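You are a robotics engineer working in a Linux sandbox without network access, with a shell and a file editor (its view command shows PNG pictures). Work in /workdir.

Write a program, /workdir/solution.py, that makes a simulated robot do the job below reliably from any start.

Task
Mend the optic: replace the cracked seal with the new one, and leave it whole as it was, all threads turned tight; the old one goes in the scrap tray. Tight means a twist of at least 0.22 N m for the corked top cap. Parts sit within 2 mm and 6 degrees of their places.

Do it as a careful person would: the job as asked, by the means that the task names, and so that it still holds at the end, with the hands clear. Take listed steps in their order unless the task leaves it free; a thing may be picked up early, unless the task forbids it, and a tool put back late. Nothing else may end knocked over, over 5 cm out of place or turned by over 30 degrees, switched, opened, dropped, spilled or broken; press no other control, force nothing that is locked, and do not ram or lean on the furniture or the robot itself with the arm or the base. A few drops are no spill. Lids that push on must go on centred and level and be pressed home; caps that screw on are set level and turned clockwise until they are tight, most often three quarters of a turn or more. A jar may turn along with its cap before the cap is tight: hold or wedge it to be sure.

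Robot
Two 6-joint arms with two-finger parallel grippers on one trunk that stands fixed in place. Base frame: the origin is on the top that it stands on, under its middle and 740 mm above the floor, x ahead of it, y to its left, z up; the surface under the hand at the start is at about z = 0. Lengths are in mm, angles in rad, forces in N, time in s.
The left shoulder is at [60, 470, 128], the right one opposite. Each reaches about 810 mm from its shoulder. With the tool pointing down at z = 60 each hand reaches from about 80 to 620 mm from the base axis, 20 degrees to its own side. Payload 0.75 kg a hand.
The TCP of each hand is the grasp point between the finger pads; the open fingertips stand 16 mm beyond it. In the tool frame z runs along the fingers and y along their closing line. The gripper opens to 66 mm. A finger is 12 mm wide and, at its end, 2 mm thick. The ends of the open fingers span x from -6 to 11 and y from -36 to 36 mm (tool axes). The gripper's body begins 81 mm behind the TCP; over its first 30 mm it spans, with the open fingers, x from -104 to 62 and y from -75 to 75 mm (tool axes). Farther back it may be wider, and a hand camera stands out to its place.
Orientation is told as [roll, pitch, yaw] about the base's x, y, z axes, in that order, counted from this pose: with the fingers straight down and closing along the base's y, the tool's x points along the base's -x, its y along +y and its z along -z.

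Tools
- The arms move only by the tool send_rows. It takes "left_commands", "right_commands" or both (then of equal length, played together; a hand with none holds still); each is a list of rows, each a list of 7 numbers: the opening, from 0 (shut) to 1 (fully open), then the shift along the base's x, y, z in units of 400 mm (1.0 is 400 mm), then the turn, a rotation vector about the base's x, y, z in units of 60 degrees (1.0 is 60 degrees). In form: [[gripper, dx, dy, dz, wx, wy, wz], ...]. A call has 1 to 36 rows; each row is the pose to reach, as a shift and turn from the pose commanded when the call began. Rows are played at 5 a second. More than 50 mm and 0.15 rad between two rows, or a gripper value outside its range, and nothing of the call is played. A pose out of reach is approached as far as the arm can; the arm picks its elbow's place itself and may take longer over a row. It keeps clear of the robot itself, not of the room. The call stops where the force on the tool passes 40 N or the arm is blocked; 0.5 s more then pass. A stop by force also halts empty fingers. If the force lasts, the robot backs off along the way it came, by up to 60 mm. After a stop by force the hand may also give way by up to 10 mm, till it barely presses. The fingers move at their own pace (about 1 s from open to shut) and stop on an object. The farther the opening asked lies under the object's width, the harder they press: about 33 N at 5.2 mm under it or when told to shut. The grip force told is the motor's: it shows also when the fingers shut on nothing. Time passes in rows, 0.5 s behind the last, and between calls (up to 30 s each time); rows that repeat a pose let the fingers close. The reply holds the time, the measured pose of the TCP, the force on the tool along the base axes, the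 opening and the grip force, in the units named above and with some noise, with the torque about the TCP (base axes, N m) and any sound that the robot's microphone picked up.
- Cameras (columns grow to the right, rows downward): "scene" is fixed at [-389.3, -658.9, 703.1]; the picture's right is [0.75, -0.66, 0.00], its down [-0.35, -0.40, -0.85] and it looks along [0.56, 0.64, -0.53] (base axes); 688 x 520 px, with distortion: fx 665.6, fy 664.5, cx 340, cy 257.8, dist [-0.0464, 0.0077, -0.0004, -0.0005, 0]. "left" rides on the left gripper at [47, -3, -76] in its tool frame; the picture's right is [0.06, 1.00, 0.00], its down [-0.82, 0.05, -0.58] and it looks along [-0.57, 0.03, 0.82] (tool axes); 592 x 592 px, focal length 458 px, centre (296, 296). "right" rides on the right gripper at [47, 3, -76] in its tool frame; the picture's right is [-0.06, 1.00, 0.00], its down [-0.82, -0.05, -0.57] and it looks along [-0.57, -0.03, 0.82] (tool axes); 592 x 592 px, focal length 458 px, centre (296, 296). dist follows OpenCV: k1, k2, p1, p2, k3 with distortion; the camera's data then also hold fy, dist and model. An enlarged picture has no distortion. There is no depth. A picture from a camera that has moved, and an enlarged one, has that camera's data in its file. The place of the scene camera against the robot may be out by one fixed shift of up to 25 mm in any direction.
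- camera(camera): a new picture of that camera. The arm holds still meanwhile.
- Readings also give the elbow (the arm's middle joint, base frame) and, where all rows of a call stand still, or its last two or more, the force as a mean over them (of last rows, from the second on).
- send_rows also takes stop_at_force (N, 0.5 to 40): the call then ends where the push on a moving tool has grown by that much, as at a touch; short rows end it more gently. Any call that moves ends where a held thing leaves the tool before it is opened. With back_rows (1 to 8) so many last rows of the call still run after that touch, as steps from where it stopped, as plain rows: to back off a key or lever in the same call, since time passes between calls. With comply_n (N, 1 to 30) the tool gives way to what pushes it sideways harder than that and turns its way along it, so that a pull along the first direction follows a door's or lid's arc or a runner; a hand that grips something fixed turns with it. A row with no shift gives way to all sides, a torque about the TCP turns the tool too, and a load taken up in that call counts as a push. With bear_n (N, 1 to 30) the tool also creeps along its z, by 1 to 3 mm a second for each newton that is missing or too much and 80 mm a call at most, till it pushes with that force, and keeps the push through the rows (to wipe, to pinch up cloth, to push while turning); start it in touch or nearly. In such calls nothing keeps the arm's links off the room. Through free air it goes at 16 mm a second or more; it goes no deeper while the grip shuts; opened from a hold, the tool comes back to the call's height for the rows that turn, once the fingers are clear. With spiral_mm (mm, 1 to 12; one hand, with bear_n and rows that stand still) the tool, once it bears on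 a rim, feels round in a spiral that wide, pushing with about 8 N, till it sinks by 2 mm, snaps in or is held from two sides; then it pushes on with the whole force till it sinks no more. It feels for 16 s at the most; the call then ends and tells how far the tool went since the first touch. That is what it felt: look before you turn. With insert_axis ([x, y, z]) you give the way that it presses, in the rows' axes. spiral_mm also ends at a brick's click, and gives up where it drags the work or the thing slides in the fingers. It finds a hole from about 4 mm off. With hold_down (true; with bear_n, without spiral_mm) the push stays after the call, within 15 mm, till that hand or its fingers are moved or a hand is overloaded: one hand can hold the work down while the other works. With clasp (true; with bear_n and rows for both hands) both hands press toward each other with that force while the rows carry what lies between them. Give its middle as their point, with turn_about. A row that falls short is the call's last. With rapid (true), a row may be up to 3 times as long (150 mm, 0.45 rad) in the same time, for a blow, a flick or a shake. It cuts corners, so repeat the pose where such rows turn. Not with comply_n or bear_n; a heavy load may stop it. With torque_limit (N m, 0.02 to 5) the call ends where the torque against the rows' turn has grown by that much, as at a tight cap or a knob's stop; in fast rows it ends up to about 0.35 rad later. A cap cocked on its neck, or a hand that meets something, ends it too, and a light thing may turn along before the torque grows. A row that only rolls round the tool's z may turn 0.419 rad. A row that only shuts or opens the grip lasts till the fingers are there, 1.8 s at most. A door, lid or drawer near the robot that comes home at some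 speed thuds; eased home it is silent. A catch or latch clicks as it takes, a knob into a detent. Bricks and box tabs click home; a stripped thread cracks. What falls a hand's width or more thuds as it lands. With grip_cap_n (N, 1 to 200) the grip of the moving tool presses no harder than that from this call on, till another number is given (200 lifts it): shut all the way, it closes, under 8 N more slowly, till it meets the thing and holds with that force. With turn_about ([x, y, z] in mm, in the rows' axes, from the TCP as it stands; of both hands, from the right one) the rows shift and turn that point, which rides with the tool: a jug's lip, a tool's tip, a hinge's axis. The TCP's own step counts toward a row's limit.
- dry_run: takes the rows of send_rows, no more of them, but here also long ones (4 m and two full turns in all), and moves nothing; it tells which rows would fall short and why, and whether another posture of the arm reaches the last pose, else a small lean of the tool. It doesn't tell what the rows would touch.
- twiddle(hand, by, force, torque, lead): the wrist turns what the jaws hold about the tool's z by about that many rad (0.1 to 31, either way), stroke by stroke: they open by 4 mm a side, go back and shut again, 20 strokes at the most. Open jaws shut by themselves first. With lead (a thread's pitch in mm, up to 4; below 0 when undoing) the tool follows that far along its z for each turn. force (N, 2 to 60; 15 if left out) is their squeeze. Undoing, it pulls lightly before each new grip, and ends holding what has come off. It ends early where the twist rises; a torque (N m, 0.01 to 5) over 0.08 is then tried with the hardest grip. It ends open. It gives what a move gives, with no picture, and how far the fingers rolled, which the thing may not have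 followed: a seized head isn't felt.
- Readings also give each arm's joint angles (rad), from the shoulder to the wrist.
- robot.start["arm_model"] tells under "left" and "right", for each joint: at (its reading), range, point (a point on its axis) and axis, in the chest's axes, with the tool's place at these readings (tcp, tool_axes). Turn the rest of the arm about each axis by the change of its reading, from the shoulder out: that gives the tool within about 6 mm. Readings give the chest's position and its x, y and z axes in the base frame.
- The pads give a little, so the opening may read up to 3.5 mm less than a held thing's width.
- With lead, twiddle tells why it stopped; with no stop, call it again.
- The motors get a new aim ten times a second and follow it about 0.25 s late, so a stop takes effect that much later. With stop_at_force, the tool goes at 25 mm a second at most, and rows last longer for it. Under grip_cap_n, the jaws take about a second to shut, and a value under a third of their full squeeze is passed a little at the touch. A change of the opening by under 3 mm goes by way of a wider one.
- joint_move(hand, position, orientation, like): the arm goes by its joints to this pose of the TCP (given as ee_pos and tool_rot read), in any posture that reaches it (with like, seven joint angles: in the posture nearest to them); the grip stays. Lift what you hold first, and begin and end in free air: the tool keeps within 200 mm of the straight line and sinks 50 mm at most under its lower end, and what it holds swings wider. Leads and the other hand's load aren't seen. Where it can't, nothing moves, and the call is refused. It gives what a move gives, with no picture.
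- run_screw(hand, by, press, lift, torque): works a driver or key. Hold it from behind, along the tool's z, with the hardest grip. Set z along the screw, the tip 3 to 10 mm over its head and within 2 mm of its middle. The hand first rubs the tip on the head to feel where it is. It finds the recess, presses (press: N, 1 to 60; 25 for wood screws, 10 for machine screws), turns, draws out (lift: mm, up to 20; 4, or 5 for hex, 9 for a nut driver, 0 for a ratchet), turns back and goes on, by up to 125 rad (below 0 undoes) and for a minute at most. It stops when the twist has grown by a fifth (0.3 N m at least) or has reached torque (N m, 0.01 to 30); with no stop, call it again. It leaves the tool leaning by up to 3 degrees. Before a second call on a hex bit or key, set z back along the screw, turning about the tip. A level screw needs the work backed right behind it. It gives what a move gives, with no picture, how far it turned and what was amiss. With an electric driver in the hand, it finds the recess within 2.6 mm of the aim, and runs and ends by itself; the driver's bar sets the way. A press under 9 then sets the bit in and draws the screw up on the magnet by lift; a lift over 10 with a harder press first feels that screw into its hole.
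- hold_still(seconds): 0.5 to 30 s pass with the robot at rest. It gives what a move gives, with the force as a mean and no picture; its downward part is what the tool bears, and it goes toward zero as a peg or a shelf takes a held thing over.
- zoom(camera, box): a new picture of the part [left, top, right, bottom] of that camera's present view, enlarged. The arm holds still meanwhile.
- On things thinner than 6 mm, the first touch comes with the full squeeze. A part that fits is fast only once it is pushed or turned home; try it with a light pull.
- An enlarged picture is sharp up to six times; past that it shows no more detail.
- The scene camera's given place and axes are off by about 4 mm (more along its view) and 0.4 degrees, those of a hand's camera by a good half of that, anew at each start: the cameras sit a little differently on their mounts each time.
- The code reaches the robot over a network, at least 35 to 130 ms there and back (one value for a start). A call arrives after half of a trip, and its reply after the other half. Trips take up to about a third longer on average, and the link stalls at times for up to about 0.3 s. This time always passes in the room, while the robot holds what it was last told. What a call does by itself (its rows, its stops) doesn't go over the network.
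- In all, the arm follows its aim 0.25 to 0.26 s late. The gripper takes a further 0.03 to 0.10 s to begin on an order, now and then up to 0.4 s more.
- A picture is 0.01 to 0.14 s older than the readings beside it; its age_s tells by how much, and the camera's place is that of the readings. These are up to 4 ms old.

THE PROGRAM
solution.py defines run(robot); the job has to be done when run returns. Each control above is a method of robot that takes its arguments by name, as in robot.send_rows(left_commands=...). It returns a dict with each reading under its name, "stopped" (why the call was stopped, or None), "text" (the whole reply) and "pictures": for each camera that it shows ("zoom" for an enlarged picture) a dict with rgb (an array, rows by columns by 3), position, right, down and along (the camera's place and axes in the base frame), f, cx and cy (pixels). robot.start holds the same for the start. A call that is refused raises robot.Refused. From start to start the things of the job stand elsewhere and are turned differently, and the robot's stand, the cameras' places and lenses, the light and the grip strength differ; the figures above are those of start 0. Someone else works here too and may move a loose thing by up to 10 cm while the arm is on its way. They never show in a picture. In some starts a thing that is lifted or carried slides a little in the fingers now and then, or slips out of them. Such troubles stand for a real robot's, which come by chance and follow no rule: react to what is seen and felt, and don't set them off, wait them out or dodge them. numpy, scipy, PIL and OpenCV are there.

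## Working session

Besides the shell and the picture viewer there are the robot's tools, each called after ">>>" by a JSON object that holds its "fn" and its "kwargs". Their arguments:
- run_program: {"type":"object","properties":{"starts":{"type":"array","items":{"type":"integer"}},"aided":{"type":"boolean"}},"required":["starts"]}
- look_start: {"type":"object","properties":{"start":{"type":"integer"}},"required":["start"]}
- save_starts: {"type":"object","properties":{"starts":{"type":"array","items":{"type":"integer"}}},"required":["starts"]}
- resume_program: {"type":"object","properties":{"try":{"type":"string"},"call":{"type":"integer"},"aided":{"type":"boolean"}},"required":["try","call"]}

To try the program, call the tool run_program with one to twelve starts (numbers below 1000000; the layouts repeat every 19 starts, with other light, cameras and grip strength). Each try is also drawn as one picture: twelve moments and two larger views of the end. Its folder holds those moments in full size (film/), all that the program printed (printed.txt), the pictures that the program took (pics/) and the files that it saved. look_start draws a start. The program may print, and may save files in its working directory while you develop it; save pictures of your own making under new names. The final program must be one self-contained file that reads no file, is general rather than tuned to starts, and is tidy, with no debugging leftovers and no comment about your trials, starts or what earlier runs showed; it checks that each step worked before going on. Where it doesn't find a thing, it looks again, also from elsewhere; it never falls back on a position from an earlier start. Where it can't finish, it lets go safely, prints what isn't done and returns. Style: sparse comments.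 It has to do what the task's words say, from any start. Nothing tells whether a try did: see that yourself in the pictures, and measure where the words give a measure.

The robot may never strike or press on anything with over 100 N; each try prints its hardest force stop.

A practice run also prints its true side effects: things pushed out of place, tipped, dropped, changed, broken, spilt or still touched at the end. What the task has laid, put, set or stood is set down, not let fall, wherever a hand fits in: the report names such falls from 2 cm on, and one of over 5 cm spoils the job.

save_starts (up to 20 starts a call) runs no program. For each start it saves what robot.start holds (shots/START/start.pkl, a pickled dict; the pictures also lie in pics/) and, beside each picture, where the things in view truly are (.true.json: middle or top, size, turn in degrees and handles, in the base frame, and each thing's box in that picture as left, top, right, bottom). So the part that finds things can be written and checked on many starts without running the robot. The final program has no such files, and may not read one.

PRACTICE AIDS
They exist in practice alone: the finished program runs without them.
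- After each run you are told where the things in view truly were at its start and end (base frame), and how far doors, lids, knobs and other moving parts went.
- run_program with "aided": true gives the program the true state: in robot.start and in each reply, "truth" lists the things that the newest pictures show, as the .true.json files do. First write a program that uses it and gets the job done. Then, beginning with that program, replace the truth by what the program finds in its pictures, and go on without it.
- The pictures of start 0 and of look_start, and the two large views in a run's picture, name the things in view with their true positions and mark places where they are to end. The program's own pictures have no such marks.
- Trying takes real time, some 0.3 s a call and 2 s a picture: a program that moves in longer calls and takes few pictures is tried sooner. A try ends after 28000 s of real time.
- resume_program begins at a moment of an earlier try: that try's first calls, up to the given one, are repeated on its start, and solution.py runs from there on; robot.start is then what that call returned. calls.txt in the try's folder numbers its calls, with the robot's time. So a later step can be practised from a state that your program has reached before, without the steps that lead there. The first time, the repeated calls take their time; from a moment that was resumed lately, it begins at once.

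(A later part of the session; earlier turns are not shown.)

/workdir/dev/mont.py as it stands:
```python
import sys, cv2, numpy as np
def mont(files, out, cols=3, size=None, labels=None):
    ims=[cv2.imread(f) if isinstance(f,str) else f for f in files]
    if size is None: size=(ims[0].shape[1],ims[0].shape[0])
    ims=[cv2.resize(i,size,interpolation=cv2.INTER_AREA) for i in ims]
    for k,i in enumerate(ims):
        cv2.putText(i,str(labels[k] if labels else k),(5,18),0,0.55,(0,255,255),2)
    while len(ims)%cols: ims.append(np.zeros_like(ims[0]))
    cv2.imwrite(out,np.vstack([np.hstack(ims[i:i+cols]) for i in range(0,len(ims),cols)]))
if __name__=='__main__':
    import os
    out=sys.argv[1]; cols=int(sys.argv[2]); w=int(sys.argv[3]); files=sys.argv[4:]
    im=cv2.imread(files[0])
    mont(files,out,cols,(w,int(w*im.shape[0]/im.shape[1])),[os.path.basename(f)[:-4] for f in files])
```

```bash
cd /workdir; ls; ls dev; wc -l dev/*.py
```

```text
dev
pics
runs
shots
solution.py
start0
D.pkl
D_new.pkl
a1.py
a2.py
a3.py
a4.py
a5.py
a6.py
b1.py
b2.py
ba.py
e1.py
e10.py
e11.py
e2.py
e3.py
e4.py
e5.py
e6.py
e7.py
e8.py
e9.py
f1.py
f2.py
k1.py
kin.py
lib0.py
lib1.py
m.png
m1.png
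m2.png
mont.py
plot.py
poses.pkl
vis0.py
vis1.py
x1.py
{'x0': -38.83, 'x1': 59.19, 'y': 54.14, 'pz': 5.88, 'br': 20.99, 'bz': 47.41, 'btr': 21.13, 'cr0': 22.0, 'cz0': 0.53, 'cr1': 22.56, 'cz1': 14.72, 'kr0': 10.64, 'kr1': 8.83, 'kz1': 39.24, 'sr': 21.59, 'sz0': -0.18, 'sz1': 7.3, 'sh': 13.71, 'tr': 20.1, 'ti': 16.83, 'wr': 9.93, 'wz': 81.61, 'hr': 3.5, 'hz': 130.0, 'lr': 5.6, 'lz': 105.0, 'fy': 32.88, 'fa': 9.47, 'fb': -0.89, 'fz': 16.0, 'lx': -5.97, 'ly': 0.0, 'oy': -0.02, 'ox': 14.06, 'oy2': 6.63}
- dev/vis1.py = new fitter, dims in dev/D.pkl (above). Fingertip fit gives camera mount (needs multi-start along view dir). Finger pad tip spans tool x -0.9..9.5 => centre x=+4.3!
   11 dev/a1.py
   15 dev/a2.py
   26 dev/a3.py
   23 dev/a4.py
   11 dev/a5.py
   19 dev/a6.py
    9 dev/b1.py
   61 dev/b2.py
   26 dev/ba.py
   21 dev/e1.py
    9 dev/e10.py
   17 dev/e11.py
   10 dev/e2.py
   26 dev/e3.py
   15 dev/e4.py
   16 dev/e5.py
   19 dev/e6.py
   13 dev/e7.py
   32 dev/e8.py
   32 dev/e9.py
   10 dev/f1.py
   49 dev/f2.py
   44 dev/k1.py
   25 dev/kin.py
   36 dev/lib0.py
   91 dev/lib1.py
   14 dev/mont.py
   13 dev/plot.py
   84 dev/vis0.py
  113 dev/vis1.py
   27 dev/x1.py
  917 total
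```

```bash
cd /workdir; cat dev/vis1.py
```

```text
import numpy as np, cv2
from scipy.spatial.transform import Rotation as Rot
def rv(v): return Rot.from_rotvec(v).as_matrix()
def lg(R): return Rot.from_matrix(R).as_rotvec()
def unit(v): return v/np.linalg.norm(v,axis=-1,keepdims=True)
def pose(R=np.eye(3),p=(0,0,0)):
    T=np.eye(4); T[:3,:3]=R; T[:3,3]=p; return T
inv=np.linalg.inv
def xf(T,P): return np.asarray(P,float)@T[:3,:3].T+T[:3,3]
def tones(rgb):
    a=np.log(rgb+8)
    return np.stack([a.mean(-1),a[...,1]-(a[...,0]+a[...,2])/2,a[...,0]-a[...,2]],-1)
class View:
    def __init__(s,pic):
        s.T=pose(Rot.from_matrix(np.array([pic['right'],pic['down'],pic['along']]).T).as_matrix(),pic['position'])
        s.f=pic['f']; s.c=np.array([pic['cx'],pic['cy']])-0.5
        s.rgb=pic['rgb']; s.im=cv2.GaussianBlur(s.rgb.astype(np.float32),(0,0),0.7)
        s.clear=np.ones(s.rgb.shape[:2],np.float32)
    def px(s,Pc): return s.f*Pc[...,:2]/Pc[...,2:]+s.c
def sample(im,u):
    u=u.astype(np.float32); return cv2.remap(im,u[...,0],u[...,1],cv2.INTER_LINEAR,borderMode=cv2.BORDER_REPLICATE)
DARK=np.array([2.,0,0]); METAL=np.array([0,10.,0]); BROWN=np.array([0,1.5,-3.]); BLUE=np.array([0,0,3.]); GLASS=np.array([0,8.,8.])
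def ring(r,z,w,C,side=0,n=48):
    a=np.arange(n)*2*np.pi/n; N=np.c_[np.cos(a),np.sin(a),0*a]; P=N*r+[0,0,z]
    face=np.sum((C-P)*N,1)
    return np.c_[P,-N[:,1],N[:,0],0*a,N,np.tile(w,(n,1)),face*side>=0]
def line(a,b,N,w,n,seen=True):
    a,b=np.array(a,float),np.array(b,float); t=(np.arange(n)[:,None]+.5)/n
    return np.c_[a+t*(b-a),np.tile(np.r_[unit(b-a),N,w,seen],(n,1))]
def flanks(r0,z0,r1,z1,w,C,n=6):
    k=(r0+(r1-r0)*(C[2]-z0)/(z1-z0))/np.hypot(*C[:2]); out=[]
    for sg in (-1,1):
        a=np.arctan2(C[1],C[0])+sg*np.arccos(np.clip(k,-1,1)); N=np.array([np.cos(a),np.sin(a),0])
        out.append(line(N*r0+[0,0,z0],N*r1+[0,0,z1],N,w,n,abs(k)<.95))
    return np.vstack(out)
def outline(r0,z0,r1,z1,w,C,n=48,m=6):
    return np.vstack([ring(r0,z0,w,C,1,n),ring(r1,z1,w,C,-1,n),flanks(r0,z0,r1,z1,w,C,m)])
def bore(r,z0,z1,w,C,n=48):
    E=np.vstack([ring(r,z0,-w,C,0,n),ring(r,z1,-w,C,0,n)]); P=E[:,:3]
    Q=P+((z0+z1-2*P[:,2])/(C[2]-P[:,2]))[:,None]*(C-P)
    E[:,12]=np.hypot(Q[:,0],Q[:,1])<r-.5
    return E
def behind(E,C,solids):
    P=E[:,:3]
    for x,y,r,z0,z1 in solids:
        for z in np.linspace(z0,z1,6):
            t=(z-P[:,2])/(C[2]-P[:,2]); Q=P+t[:,None]*(C-P)
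            E[(z>P[:,2]+.5)&(t<1)&(np.hypot(Q[:,0]-x,Q[:,1]-y)<r),12]=0
    return E
def raised(E,z): return E+np.eye(13)[2]*z
def search(v,T,E,reach):
    P=xf(T,E[:,:3]); u=v.px(P); t=unit(v.px(P+E[:,3:6]@T[:3,:3].T*.01)-u); n=np.c_[-t[:,1],t[:,0]]
    n*=np.sign(np.sum(n*(v.px(P+E[:,6:9]@T[:3,:3].T*.01)-u),1))[:,None]
    s=np.arange(-reach-4,reach+4.01,.5); r=np.arange(len(E))
    rgb=sum(sample(v.im,u[:,None]+o*t[:,None]+s[None,:,None]*n[:,None]) for o in (-1.5,0,1.5))/3
    f=np.einsum('ijk,ik->ij',tones(rgb),E[:,9:12]); g=f[:,11:-5]-f[:,5:-11]
    i=np.argmax((np.minimum(g,1.5)+.05*g)*np.exp(-.5*(s[8:-8]/reach)**2),1); strength=g[r,i]; i=i+8
    slope=np.einsum('ijk,ik->ij',np.gradient(rgb,axis=1),rgb[r,i+4]-rgb[r,i-4]).clip(1e-6)**2
    d=s[i]
    for _ in range(4):
        k=slope*np.exp(-.5*((s-d[:,None])/1.2)**2); d=k@s/k.sum(1)
    H,W=v.im.shape[:2]
    ok=(u[:,0]>3)&(u[:,0]<W-4)&(u[:,1]>3)&(u[:,1]<H-4)&(P[:,2]>0)&(E[:,12]>0)&(sample(v.clear,u[None])[0]>.5)
    return u+n*d[:,None],n,np.clip(strength/.4,0,1)**2*ok,ok
def fit(v,T,model,sig=(20,20,20,.1,.1,.1),pivot=(0,0,0),reaches=(30,20,12,8,5,3,3),dbg=None):
    T0=T.copy(); x=np.zeros(6); pv=np.array(pivot,float)
    for reach in reaches:
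        E=model(inv(T)[:3,3]); tgt,n,w,ok=search(v,T,E,reach)
        for it in range(4):
            P=xf(T,E[:,:3]); e=np.sum((tgt-v.px(P))*n,1)
            gp=np.c_[n*v.f/P[:,2:],-np.sum(n*P[:,:2],1)*v.f/P[:,2]**2]@T0[:3,:3]
            J=np.c_[gp,np.cross(xf(inv(T0),P)-pv-x[:3],gp)]
            ww=w/(1+(e/(max(.8,reach/(2+2*it))))**2)**1.5
            A=J.T@(J*ww[:,None])
            x+=np.linalg.solve(A+np.diag(4/np.square(sig)),J.T@(ww*e)-4*x/np.square(sig))
            R=rv(x[3:]); T=T0@pose(R,x[:3]+pv-R@pv)
    good=(np.abs(e)<1.5)&(w>.3)
    if dbg is not None:
        k=2; im=cv2.resize(v.rgb[...,::-1].copy(),None,fx=k,fy=k,interpolation=cv2.INTER_CUBIC)
        for a,g_ in zip(v.px(P)[ok],good[ok]): cv2.circle(im,tuple(int(z) for z in ((a+.5)*k-.5)*16),24,(0,255,0) if g_ else (0,0,255),-1,cv2.LINE_AA,4)
        dbg.append(im)
    return T,good.sum()/max(20,ok.sum()),A/4,(tgt,n,ww,ok)
D=dict(x0=-39.2,x1=59.2,y=54.2,pz=5.7,br=20,bz=46,btr=20,cr0=22.1,cz0=.5,cr1=22.1,cz1=18,kr0=10.5,kr1=9,kz1=39,
       sr=20.5,sz0=.3,sz1=7.7,sh=12.7,tr=20,ti=17.2,wr=9,wz=84,hr=3.5,hz=130,lr=5.6,lz=105)
def cap(C):
    E=np.vstack([outline(D['cr0'],D['cz0'],D['cr1'],D['cz1'],DARK,C,72),outline(D['kr0'],D['cz1'],D['kr1'],D['kz1'],BROWN,C,36)])
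    return behind(E,C,[(0,0,8.5,18,39)])
def seal(w): return lambda C:np.vstack([outline(D['sr'],D['sz0'],D['sr'],D['sz1'],w,C,64,2),bore(D['sh'],0,11,w,C)])
def tube(C): return np.vstack([outline(D['tr'],0,D['tr'],42,GLASS,C,64,10),bore(D['ti'],0,42,GLASS,C)])
def optic(parts):
    def model(C):
        x0,x1,y,z=D['x0'],D['x1'],D['y'],D['pz']
        E=[line([x0,-51,z],[x0,51,z],[-1,0,0],METAL,30),line([x1,-51,z],[x1,51,z],[1,0,0],METAL,30),
           line([-36,y,z],[56,y,z],[0,1,0],METAL,30),line([-36,-y,z],[56,-y,z],[0,-1,0],METAL,30),ring(D['br'],D['bz'],DARK,C,1)]
        solids=[(0,0,19.5,48,70),(44,0,15,6,60),(28,0,14,48,60),(0,0,9,70,88),(0,0,6,88,131)]
        if not parts: E+=[ring(D['btr'],69.7,DARK,C,-1)]
        if 'old' in parts or 'new' in parts:
            S=raised(seal(BROWN if 'old' in parts else BLUE)(C-[0,0,70]),70)[:132]
            E+=[S]
            solids+=[(0,0,20,70,77)]
        if 'tube' in parts: solids+=[(0,0,20.3,78,120)]
        if 'cap' in parts: E+=[raised(cap(C-[0,0,120]),120)]; solids+=[(0,0,21,121,137),(0,0,8.5,138,159)]
        if 'tube' not in parts: E+=[ring(D['wr'],D['wz'],-DARK,C)]
        return behind(np.vstack(E),C,solids[:3]+solids[5:]+([] if 'tube' in parts else [(0,0,8,86,88),(0,0,6,88,131)]))
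    return model
D.update(fy=33,fa=5,fb=-5,fz=16,lx=-12,ly=0,oy=1.5,ox=12,oy2=11)
def fingers(C):
    E=[]
    for s in (-1,1):
        y=D['fy']*s; z=D['fz']
        E+=[line([D['fa']-1,y,z],[D['fb']+1,y,z],[0,-s,0],DARK,14),line([D['fb'],y,z],[D['lx'],y+s*D['ly'],z-30],[-1,-s,0],DARK,21)[1:],
            line([D['fa'],y+s*D['oy'],z],[D['ox'],y+s*D['oy2'],z-20],[1,0,1],DARK,21)[1:]]
    return np.vstack(E)
```

```bash
cd /workdir; cat dev/lib1.py; cat dev/x1.py; cat dev/e9.py
```

```text
import pickle
np.set_printoptions(precision=2, suppress=True, linewidth=170)
R0=np.diag([-1.,1,-1]); K=[0,1,3,4,5,6]
def rotm(rpy): return Rot.from_euler('xyz',rpy).as_matrix()@R0
def rpy(R): return Rot.from_matrix(R@R0).as_euler('xyz')
def down(p,yaw=0.): return pose(rotm([0,0,yaw]),p)
def diff(A,B): return np.r_[A[:3,3]-B[:3,3],lg(A[:3,:3]@B[:3,:3].T)]
def shifted(T,d):
    d=np.r_[d,np.zeros(6-len(d))]; return pose(rv(d[3:])@T[:3,:3],T[:3,3]+d[:3])
def wrap(a): return (a+np.pi)%(2*np.pi)-np.pi
LOG=[]; VERBOSE=False
class Arm:
    def __init__(s,robot,name):
        s.robot=robot; s.name=name; m=robot.start['arm_model'][name]
        s.at=np.array(m['at'])[K]; s.pt=np.array(m['point'])[K]+[0,0,128]; s.ax=unit(np.array(m['axis'])[K])
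        s.home=pose(Rot.from_matrix(np.array(m['tool_axes']).T).as_matrix(),np.array(m['tcp'])+[0,0,128])
        s.grip=1.; s.read(robot.start); s.cmd=s.fk(s.q+s.band(s.q)[0]*.6)[0]
    def fk(s,q):
        R=np.eye(3); t=np.zeros(3); A=[];P=[]
        for i in range(6):
            A.append(R@s.ax[i]); P.append(R@s.pt[i]+t)
            Ri=rv(s.ax[i]*(q[i]-s.at[i])); t=t+R@(s.pt[i]-Ri@s.pt[i]); R=R@Ri
        T=pose(R,t)@s.home
        return T,np.vstack([np.cross(A,T[:3,3]-np.array(P)).T,np.array(A).T])
    def ik(s,T,q):
        q=np.array(q,float)
        for i in range(40):
            T1,J=s.fk(q); d=np.linalg.solve(J,diff(T,T1)); q[5]+=d[5]; d[5]=0; q+=d/max(1,np.abs(d).max()/.3)
            if np.abs(d).max()<1e-5 and i: break
        q[5]=wrap(q[5])
        return q
    def read(s,r):
        n=s.name; s.last=r
        s.T=pose(rotm(r[n+'_tool_rot']),r[n+'_ee_pos']); s.q=s.ik(s.T,np.array(r[n+'_joint angles'])[K])
        s.width=r[n+'_width']; s.force=np.array(r[n+'_wrist_force']); s.moment=np.array(r[n+'_moment']); return r
    def band(s,q):
        r=np.hypot(*(s.fk(q)[0][:2,3]-s.pt[0,:2]))
        return np.array([[0,-r/23,-6,0,0,0],[3.5,r/23+3,9,3.5,4.5,4]])/1000
    def rest(s,q): return s.fk(q+s.band(q)[0])[0]
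    def play(s,poses,**kw):
        for k in range(0,len(poses),36):
            ds=np.array([diff(T,s.cmd) for T in poses[k:k+36]])
            rows=[[float(x) for x in (s.grip,*d[:3]/400,*d[3:]/(np.pi/3))] for d in ds]
            r=s.read(s.robot.send_rows(**{s.name+'_commands':rows},**kw))
            s.cmd=shifted(s.cmd,ds[-1])
            if r['stopped'] or 'bear_n' in kw: s.cmd=s.rest(s.q)
            if r['stopped']: break
        return r
    def send(s,ds,**kw): return s.play([shifted(s.cmd,d) for d in ds],**kw)
    def lead(s): return wrap(s.ik(s.cmd,s.q)-s.q)
    def follow(s,path,free=True,**kw):
        q0=q=s.q; way=np.zeros(6); poses=[]
        for q1 in path:
            dq=q1-q; q=q1; mid,half=s.band(q)
            way=np.clip(way+dq/.003,-1,1)
            poses.append(s.fk(q+mid+way*half)[0])
        r=s.play(poses+poses[-1:]*2+[s.rest(q)],**kw)
        if free and not r['stopped']:
            gain=np.where((np.abs(way)>.5)|(np.abs(s.q-q0)>.004),.5,0)
            s.cmd=s.fk(q+mid-gain*np.clip(q-s.q,-.04,.04))[0]
        return r
    def move(s,goal,step=25,**kw):
        q1=s.ik(goal,s.q); turn=q1[5]-s.q[5]; q1[5]=s.q[5]
        d=diff(s.fk(q1)[0],s.T); n=int(np.ceil(max(1,np.linalg.norm(d[:3])/step,(np.linalg.norm(d[3:])+abs(turn))/.12)))
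        path=[]; q=s.q
        for k in range(1,n+1):
            q=s.ik(shifted(s.T,d*k/n),q); path.append(q+np.eye(6)[5]*turn*k/n)
        return s.follow(path,**kw)
    def goto(s,goal,tol=1.,tries=6,ztol=None,**kw):
        es=[]; ztol=ztol or max(tol,1.5)
        r=s.move(goal,**kw)
        for i in range(tries+1):
            d=diff(goal,s.T); es.append((np.hypot(*d[:2]),d[2]))
            if r['stopped'] or i==tries: break
            if abs(d[2])>ztol or es[-1][0]>max(tol,4) or np.linalg.norm(d[3:])>.02*max(1,tol): r=s.move(goal,**kw)
            elif es[-1][0]>tol:
                dq=np.zeros(6); dq[3:5]=np.linalg.solve(s.fk(s.q)[1][:2,3:5],d[:2]); r=s.follow([s.q+dq],**kw)
            else: break
        if VERBOSE: print('goto',s.name,goal[:3,3],' '.join('%.1f/%.1f'%e for e in es),r['stopped'] or '')
        return r
    def roll(s,angle,dz=0.,step=.14,**kw):
        z=s.cmd[:3,2]; n=int(np.ceil(abs(angle)/step))
        return s.send([np.r_[z*dz,z*angle]*k/n for k in range(1,n+1)],**kw)
    def jaws(s,g,**kw):
        s.grip=g; return s.send([np.zeros(6)]*2,**kw)
    def look(s,tag=None,box=None):
        if box is None: r=s.robot.camera(camera=s.name); pic=r['pictures'][s.name]
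        else: r=s.robot.zoom(camera=s.name,box=box); pic=r['pictures']['zoom']
        LOG.append(dict(tag=tag,arm=s.name,T=s.T,q=s.q,width=s.width,pic=pic,truth=r.get('truth'),force=s.force))
        return View(pic)
def save(robot): pickle.dump((robot.start['arm_model'],LOG),open('log.pkl','wb'))
def tr(r,names=('corked top cap','sight tube','cracked seal','seal')):
    return ' '.join('%s%s y%d t%d'%(t['name'][:3],np.array(t['centre']),t['yaw'],t['tilt']) for t in r.get('truth',[]) if t['name'] in names)
def say(a,r,tag='',names=('corked top cap',)):
    extra={k:v for k,v in r.items() if not k.startswith(('left_','right_','chest','truth','time','pictures','text','left j','right j','arm_model')) and v}
    print(tag,a.T[:3,3],np.round(np.degrees(rpy(a.T[:3,:3])),1),'w',a.width,r[a.name+'_finger_force'],'F',a.force,a.moment,extra or '',tr(r,names))
def calib(a,O,model,corr):
    v=a.look(); Hc=inv(a.T)@v.T
    T,sc,sd,_=fit(v,inv(shifted(a.T,corr)@Hc)@O,model,pivot=(0,0,100),reaches=(40,30,20,12,8,5,3,3))
    d=diff(O@inv(T)@inv(Hc),a.T); print('calib',a.name,'%.2f'%sc,d[:3],np.degrees(d[3:])); return d
def side(a,p,yaw,pitch):
    R=rv([0,0,yaw])@rv([0,-pitch,0])@R0
    a.cmd=pose(R,p)
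    return a.read(a.robot.joint_move(hand=a.name,position=[float(x) for x in p],orientation=[float(x) for x in rpy(R)]))
def resumed(robot,start):
    if 'arm_model' not in robot.start: robot.start['arm_model']=pickle.load(open('/workdir/shots/%d/start.pkl'%start,'rb'))['arm_model']
def pitch(a,dz):
    return np.eye(6)[1]*dz/a.fk(a.q)[1][2,1]
def press(a,dz,n=4,**kw):
    mid,half=a.band(a.q); e=np.eye(6)[1]
    q=a.q+mid+half*e
    return a.play([a.fk(q+pitch(a,-dz)*min(1,k/n))[0] for k in range(1,n+3)],**kw)
def scan(a,name,A,zs,yaw,offs,up=9):
    for dx,dy in offs:
        q=a.ik(down(A+[dx,dy,zs],yaw),a.q); G=a.fk(q+pitch(a,up))[0]
        a.goto(G,.6,ztol=2.5,step=8); e=diff(a.T,G)[:3]+[dx,dy,0]; t0=tr(a.last,(name,))
        r=press(a,a.T[2,3]-A[2]-zs+5); print('try',e,t0,end=' -> '); say(a,r,'',(name,))
        a.follow([a.q+pitch(a,up+2)*k/3 for k in (1,2,3)],free=False)
def run(robot):
    a=Arm(robot,'right'); b=Arm(robot,'left')
    o=np.array([140,10,0]); A=np.array([142.1,9.5,-4]); Y=-np.pi/2
    a.goto(down([200,-300,330]),4); a.goto(down(o+[-30,0,220]),3); a.look('whole')
    b.goto(down([200,300,330]),4); side(b,o+[0,210,120],-np.pi/2,.8); b.look('side'); b.look('whole',[200,150,400,450])
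    for yaw in (0,np.pi/2,0,Y):
        a.goto(down(A+[0,0,190],yaw),1); a.look('whole')
    for i in range(8):
        a.goto(down(A+[0,0,139+i*.7],Y),.8,step=10)
        if i in (0,7): a.look('capopen')
        r=a.jaws(0,grip_cap_n=25)
        if i in (0,7): a.look('capgrip')
        r=a.roll(-np.pi,-.7); say(a,r,'roll')
        if i<7: r=a.jaws(1)
    def off(name,z0,z1,spot,zs):
        a.goto(down(A+[0,0,z1],-Y),2,step=8); a.look(name+'held'); b.look(name+'held',[200,100,400,400])
        a.goto(down([*spot,z1],-Y),3); a.goto(down([*spot,zs+15],-Y),3); a.look(name+'held')
        r=a.move(down([*spot,zs-6],-Y),step=3,free=False); say(a,r,'set',(name,)); r=a.jaws(1); say(a,r,'open',(name,)); a.look(name+'set')
        a.goto(down([*spot,zs+50],-Y),3); a.look(name+'table')
        a.goto(down([*spot,200],-Y),3); a.look(name+'table'); a.goto(down(A+[0,0,170],-Y),1); a.look('after'+name); b.look('after'+name,[220,200,380,400])
    off('corked top cap',0,180,(150,-110),16)
    a.goto(down(A+[0,0,108],-Y),1,step=10); a.look('tubeopen'); r=a.jaws(0,grip_cap_n=15); say(a,r,'grip',('sight tube',)); a.look('tubegrip')
    off('sight tube',0,180,(80,-140),26)
    a.goto(down(A+[0,0,130],-Y),1,step=10); a.look('sealhover')
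    a.goto(down(A+[0,0,88],-Y),1,step=10); a.look('sealopen'); b.look('sealopen',[220,200,380,400]); r=a.jaws(0,grip_cap_n=15); say(a,r,'grip',('cracked seal',)); a.look('sealgrip'); b.look('sealgrip',[220,200,380,400])
    off('cracked seal',0,165,(150,-190),14)
    for yaw in (0,Y):
        a.goto(down(A+[0,0,160],yaw),1); a.look('bare')
    a.goto(down([200,-300,330]),4)
    b.look('bare',[240,200,360,320]); b.look('bare',[240,280,360,400])
    side(b,o+[0,150,110],-np.pi/2,.9); b.look('bare'); b.look('bare',[200,180,400,380])
    save(robot)
```

```bash
cd /workdir; cat dev/k1.py; cat dev/f2.py | head -60; ls shots/0 shots/0/pics; cat shots/0/pics/000_scene.true.json | head -60; ls runs
```

```text
import pickle,sys,glob,os; sys.path.insert(0,'dev')
exec(open('dev/vis1.py').read()); exec(open('dev/lib1.py').read())
from scipy.optimize import least_squares
D.update(pickle.load(open('dev/D.pkl','rb')))
W=('old','tube','cap'); O=pose(np.eye(3),[140,10,0])
class RB: pass
def arm(s,n):
    r=RB(); r.start=pickle.load(open('shots/%d/start.pkl'%s,'rb')); a=Arm(r,n); v=View(r.start['pictures'][n]); a.nom=inv(a.home)@v.T
    sig=np.array([2.3,2.3,2.3,.004,.004,.004])*2
    R=[fit(v,pose(np.eye(3),[0,0,k])@inv(a.nom),fingers,pivot=a.nom[:3,3],sig=sig) for k in (-5,0,5)]
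    T=max(R,key=lambda r:r[1])[0]; a.mount=inv(fit(v,inv(a.nom),fingers,pivot=a.nom[:3,3],sig=sig)[0]); a.mount=inv(T); return a
if not os.path.exists('/tmp/k1.pkl'):
  data={}
  for s,runs in ((15,('007','015')),(18,('007',))):
    for n in ('left','right'):
      a=arm(s,n); M=[]
      for run in runs:
        am,log=pickle.load(open('runs/%s_start%d/log.pkl'%(run,s),'rb'))
        st={**{i:W for i in (0,3,4,5,6,7,8)},**{i:W[:2] for i in (17,19)},**{i:W[:1] for i in (27,29,30,21)},**{i:() for i in (40,42,43,34)},**{i:W[:2] for i in (14,15,16)},**{i:W[:1] for i in (25,26)},39:()}
        for i,l in enumerate(log):
            if l['arm']!=n or l['pic']['f']>600: continue
            parts=W if run=='007' else st.get(i)
            if parts is None or (run=='015' and n=='left'): continue
            v=View(l['pic']); q=a.ik(v.T@inv(a.nom),l['q'])
            C=a.fk(q)[0]@a.mount if not M else a.fk(q+dq)[0]@a.mount
            T,sc,A,_=fit(v,inv(C)@O,optic(parts),pivot=(0,0,100),reaches=(40,30,20,12,8,5,3,3))
            if sc>.7:
                if not M: dq=a.ik(O@inv(T)@inv(a.mount),q)-q
                M.append((q,T,A,sc,run+'_%d'%i))
      data[s,n]=M
  pickle.dump(data,open('/tmp/k1.pkl','wb'))
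data=pickle.load(open('/tmp/k1.pkl','rb'))
for (s,n),M in data.items():
    a=arm(s,n)
    def err(x,m,flex):
        q,T=m[:2]; T0,J=a.fk(q); g=J[2]/500
        q1=q+x[:6]+flex*x[12:18]*g
        H=a.fk(q1)[0]@shifted(a.mount,x[6:12]); return diff(O@inv(T)@inv(a.mount),H@inv(a.mount))
    for flex in (0,1):
        f=lambda x:np.r_[np.concatenate([err(x,m,flex)/[.5,.5,.5,.003,.003,.003] for m in M]),x[:6]/.05,x[6:9]/.3,x[9:12]/.003,x[12:]/.03]
        r=least_squares(f,np.zeros(18),x_scale=np.r_[[.01]*6,[1]*3,[.01]*9]); E=np.array([err(r.x,m,flex) for m in M])*[1,1,1,57,57,57]
        print(s,n,flex,len(M),'dq',r.x[:6]*57,'mount',r.x[6:12]*[1,1,1,57,57,57],'flex',r.x[12:]*57,'rms',E.std(0))
    if n=='right' and s==15 or n=='left' and s==18:
        for m,e in zip(M,E): print('  ',m[4],'%.2f'%m[3],a.fk(m[0])[0][:3,3].round(),np.degrees(rpy(a.fk(m[0])[0][:3,:3])).round(),e)
import pickle,sys,glob; sys.path.insert(0,'dev')
exec(open('dev/vis1.py').read()); exec(open('dev/lib1.py').read())
from mont import mont
D.update(pickle.load(open('dev/D.pkl','rb')))
items=[]
for s in range(19):
    st=pickle.load(open('shots/%d/start.pkl'%s,'rb'))
    for n in ('left','right'):
        m=st['arm_model'][n]; T=pose(Rot.from_matrix(np.array(m['tool_axes']).T).as_matrix(),np.array(m['tcp'])+[0,0,128]); v=View(st['pictures'][n])
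        items.append([v,inv(v.T)@T,'%d%s'%(s,n[0])])
print(st['pictures']['left']['position'],st['pictures']['left']['right'])
# first guess of the edges from the picture
from scipy.optimize import least_squares
v,T0,_=items[31]
am,log=pickle.load(open('runs/015_start15/log.pkl','rb'))
Tc=T0@pose(np.eye(3),[0,0,0])
def f(x):
    T=T0@pose(np.eye(3),x[:3]); D.update(fa=x[3],fb=x[4],lx=x[5],ox=x[6],oy2=x[7]); out=[]
    P=lambda p:v.px(xf(T,p))
    def dist(a,b,u):
        a,b=P(a),P(b); t=unit(b-a); return t[0]*(u[1]-a[1])-t[1]*(u[0]-a[0])
    for s,a,b,l,o in ((-1,(136,212.5),(146.5,251),(106,369.5),(0,256)),(1,(432,196),(427,236),(477,369.5),(591.5,235))):
        out+=[*(P([x[3],33*s,16])-a),*(P([x[4],33*s,16])-b),dist([x[4],33*s,16],[x[5],33*s,-14],l),dist([x[3],34.5*s,16],[x[6],(33+x[7])*s,-4],o)]
    return np.r_[out,x[3]+x[4],(x[7]-11)*.1]
r=least_squares(f,[0,0,0,5,-5,-12,12,11]); print(r.x,r.fun)
keys=['fy','fa','fb','fz','lx','ly','oy','ox','oy2']; D0=dict(D); prior=dict(fy=1,fa=3,fb=3,fz=.01,lx=5,ly=.01,oy=1,ox=5,oy2=2)
sig=np.array([2.3,2.3,2.3,.004,.004,.004])
for rnd in range(5):
    Hs=np.zeros((len(keys),)*2); g=np.zeros(len(keys)); X=[]; scs=[]; dbg=[]
    for v,T0,tag in items:
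        T,sc,A,(tgt,n,w,ok)=fit(v,T0,fingers,pivot=inv(T0)[:3,3],sig=sig*2,reaches=(30,20,12,8,5,3,3),dbg=dbg)
        x=diff(inv(T),inv(T0)); scs.append(sc); X.append(x)
        if sc<.6: continue
        res=lambda T,E: np.sum((tgt-v.px(xf(T,E[:,:3])))*n,1)
        E=fingers(0); e=res(T,E); Jp=np.array([(res(inv(shifted(inv(T),d)),E)-e)/1e-4 for d in np.eye(6)*1e-4]).T; Jd=[]
        for k in keys:
            D[k]+=1e-3; Jd.append((res(T,fingers(0))-e)/1e-3); D[k]-=1e-3
        Jd=np.array(Jd).T; W=np.diag(1/sig**2)
        Ap=Jp.T@(Jp*w[:,None])+W; B=Jp.T@(Jd*w[:,None]); gp=Jp.T@(w*e)+W@x
        Hs+=Jd.T@(Jd*w[:,None])-B.T@np.linalg.solve(Ap,B); g+=Jd.T@(w*e)-B.T@np.linalg.solve(Ap,gp)
    pw=np.array([1/prior[k]**2 for k in keys]); dd=np.array([D[k]-D0[k] for k in keys])
    for k,s_ in zip(keys,-np.linalg.solve(Hs+np.diag(pw),g+pw*dd)): D[k]+=s_
    X=np.array(X); X[:,3:]*=57.3; good=np.array(scs)>.6
    print(np.mean(scs),good.sum(),{k:round(float(D[k]),2) for k in keys},X[good].mean(0),X[good].std(0))
print(np.array(scs)); print('15r',X[31],'15l',X[30],'18',X[36],X[37])
for i in (3,4,6,14,38):
    v=View(log[i]['pic']); T0=items[31][1]; T,sc,_,_=fit(v,T0,fingers,pivot=inv(T0)[:3,3],sig=sig*2); print(sc,diff(inv(T),inv(T0))*[1,1,1,57,57,57])
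pickle.dump(D,open('dev/D_new.pkl','wb'))
mont([d[300:900] for d in dbg[:6]],'dev/m.png',2,(900,456))
shots/0:
pics
start.pkl

shots/0/pics:
000_left.json
000_left.png
000_left.true.json
000_right.json
000_right.png
000_right.true.json
000_scene.json
000_scene.png
000_scene.true.json
{"time_s": 0.0, "things": [{"name": "seal", "centre": [32.0, -137.0, 6.0], "size": [43.0, 41.0, 11.0], "yaw": -40.0, "tilt": 0, "foot_top_z": [0.0, 11.0], "box": [300, 406, 331, 432]}, {"name": "sight tube", "centre": [140.0, -40.0, 99.0], "size": [40.0, 40.0, 42.0], "yaw": -90.0, "tilt": 0, "foot_top_z": [78.0, 120.0], "box": [314, 295, 342, 322]}, {"name": "corked top cap", "centre": [140.0, -40.0, 140.0], "size": [45.0, 45.0, 40.0], "yaw": -90.0, "tilt": 0, "foot_top_z": [120.0, 160.0], "box": [313, 267, 343, 301]}, {"name": "cracked seal", "centre": [140.0, -40.0, 76.0], "size": [43.0, 41.0, 11.0], "yaw": -90.0, "tilt": 0, "foot_top_z": [70.0, 81.0], "box": [314, 307, 342, 327]}, {"name": "scrap tray", "top": [120.0, 210.0, 4.0], "size": [124.0, 84.0], "yaw": -86.0}, {"name": "leaflet", "centre": [349.0, -240.0, 133.0], "size": [420.0, 193.0, 265.0], "yaw": -85.0, "tilt": 0, "foot_top_z": [0.0, 265.0], "box": [372, 156, 693, 465]}, {"name": "scrap tray", "centre": [120.0, 210.0, 14.0], "size": [140.0, 100.0, 28.0], "yaw": -86.0, "tilt": 0, "foot_top_z": [0.0, 28.0], "box": [186, 255, 274, 315]}]}002_start16
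003_start12
004_start0
004_start1
004_start14
004_start2
004_start5
004_start7
005_start12
006_start1
006_start12
007_start15
007_start18
008_start15
009_start15
010_start15
011_start15
012_start15
013_start15
014_start15
014_start34
015_start15
016_start15
017_start15
018_start15
019_start15
020_start15
```

View /workdir/start0/pics/000_scene.png

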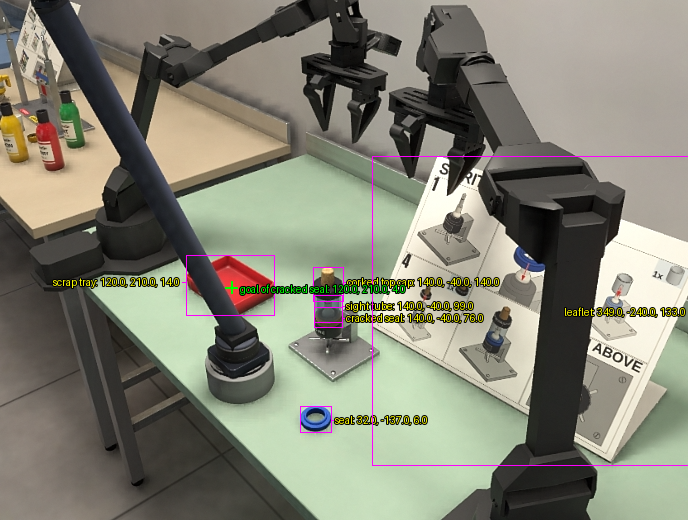

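```bash
cd /workdir; python dev/mont.py dev/m.png 4 480 $(for i in 0 1 2 3 4 5 6 7 8 9 10 11; do echo shots/$i/pics/000_scene.png; done); python dev/mont.py dev/m1.png 6 320 $(for i in 0 1 2 3 4 5 6 7 8 9 10 11; do echo shots/$i/pics/000_left.png shots/$i/pics/000_right.png; done)
```

```text
(no output)
```

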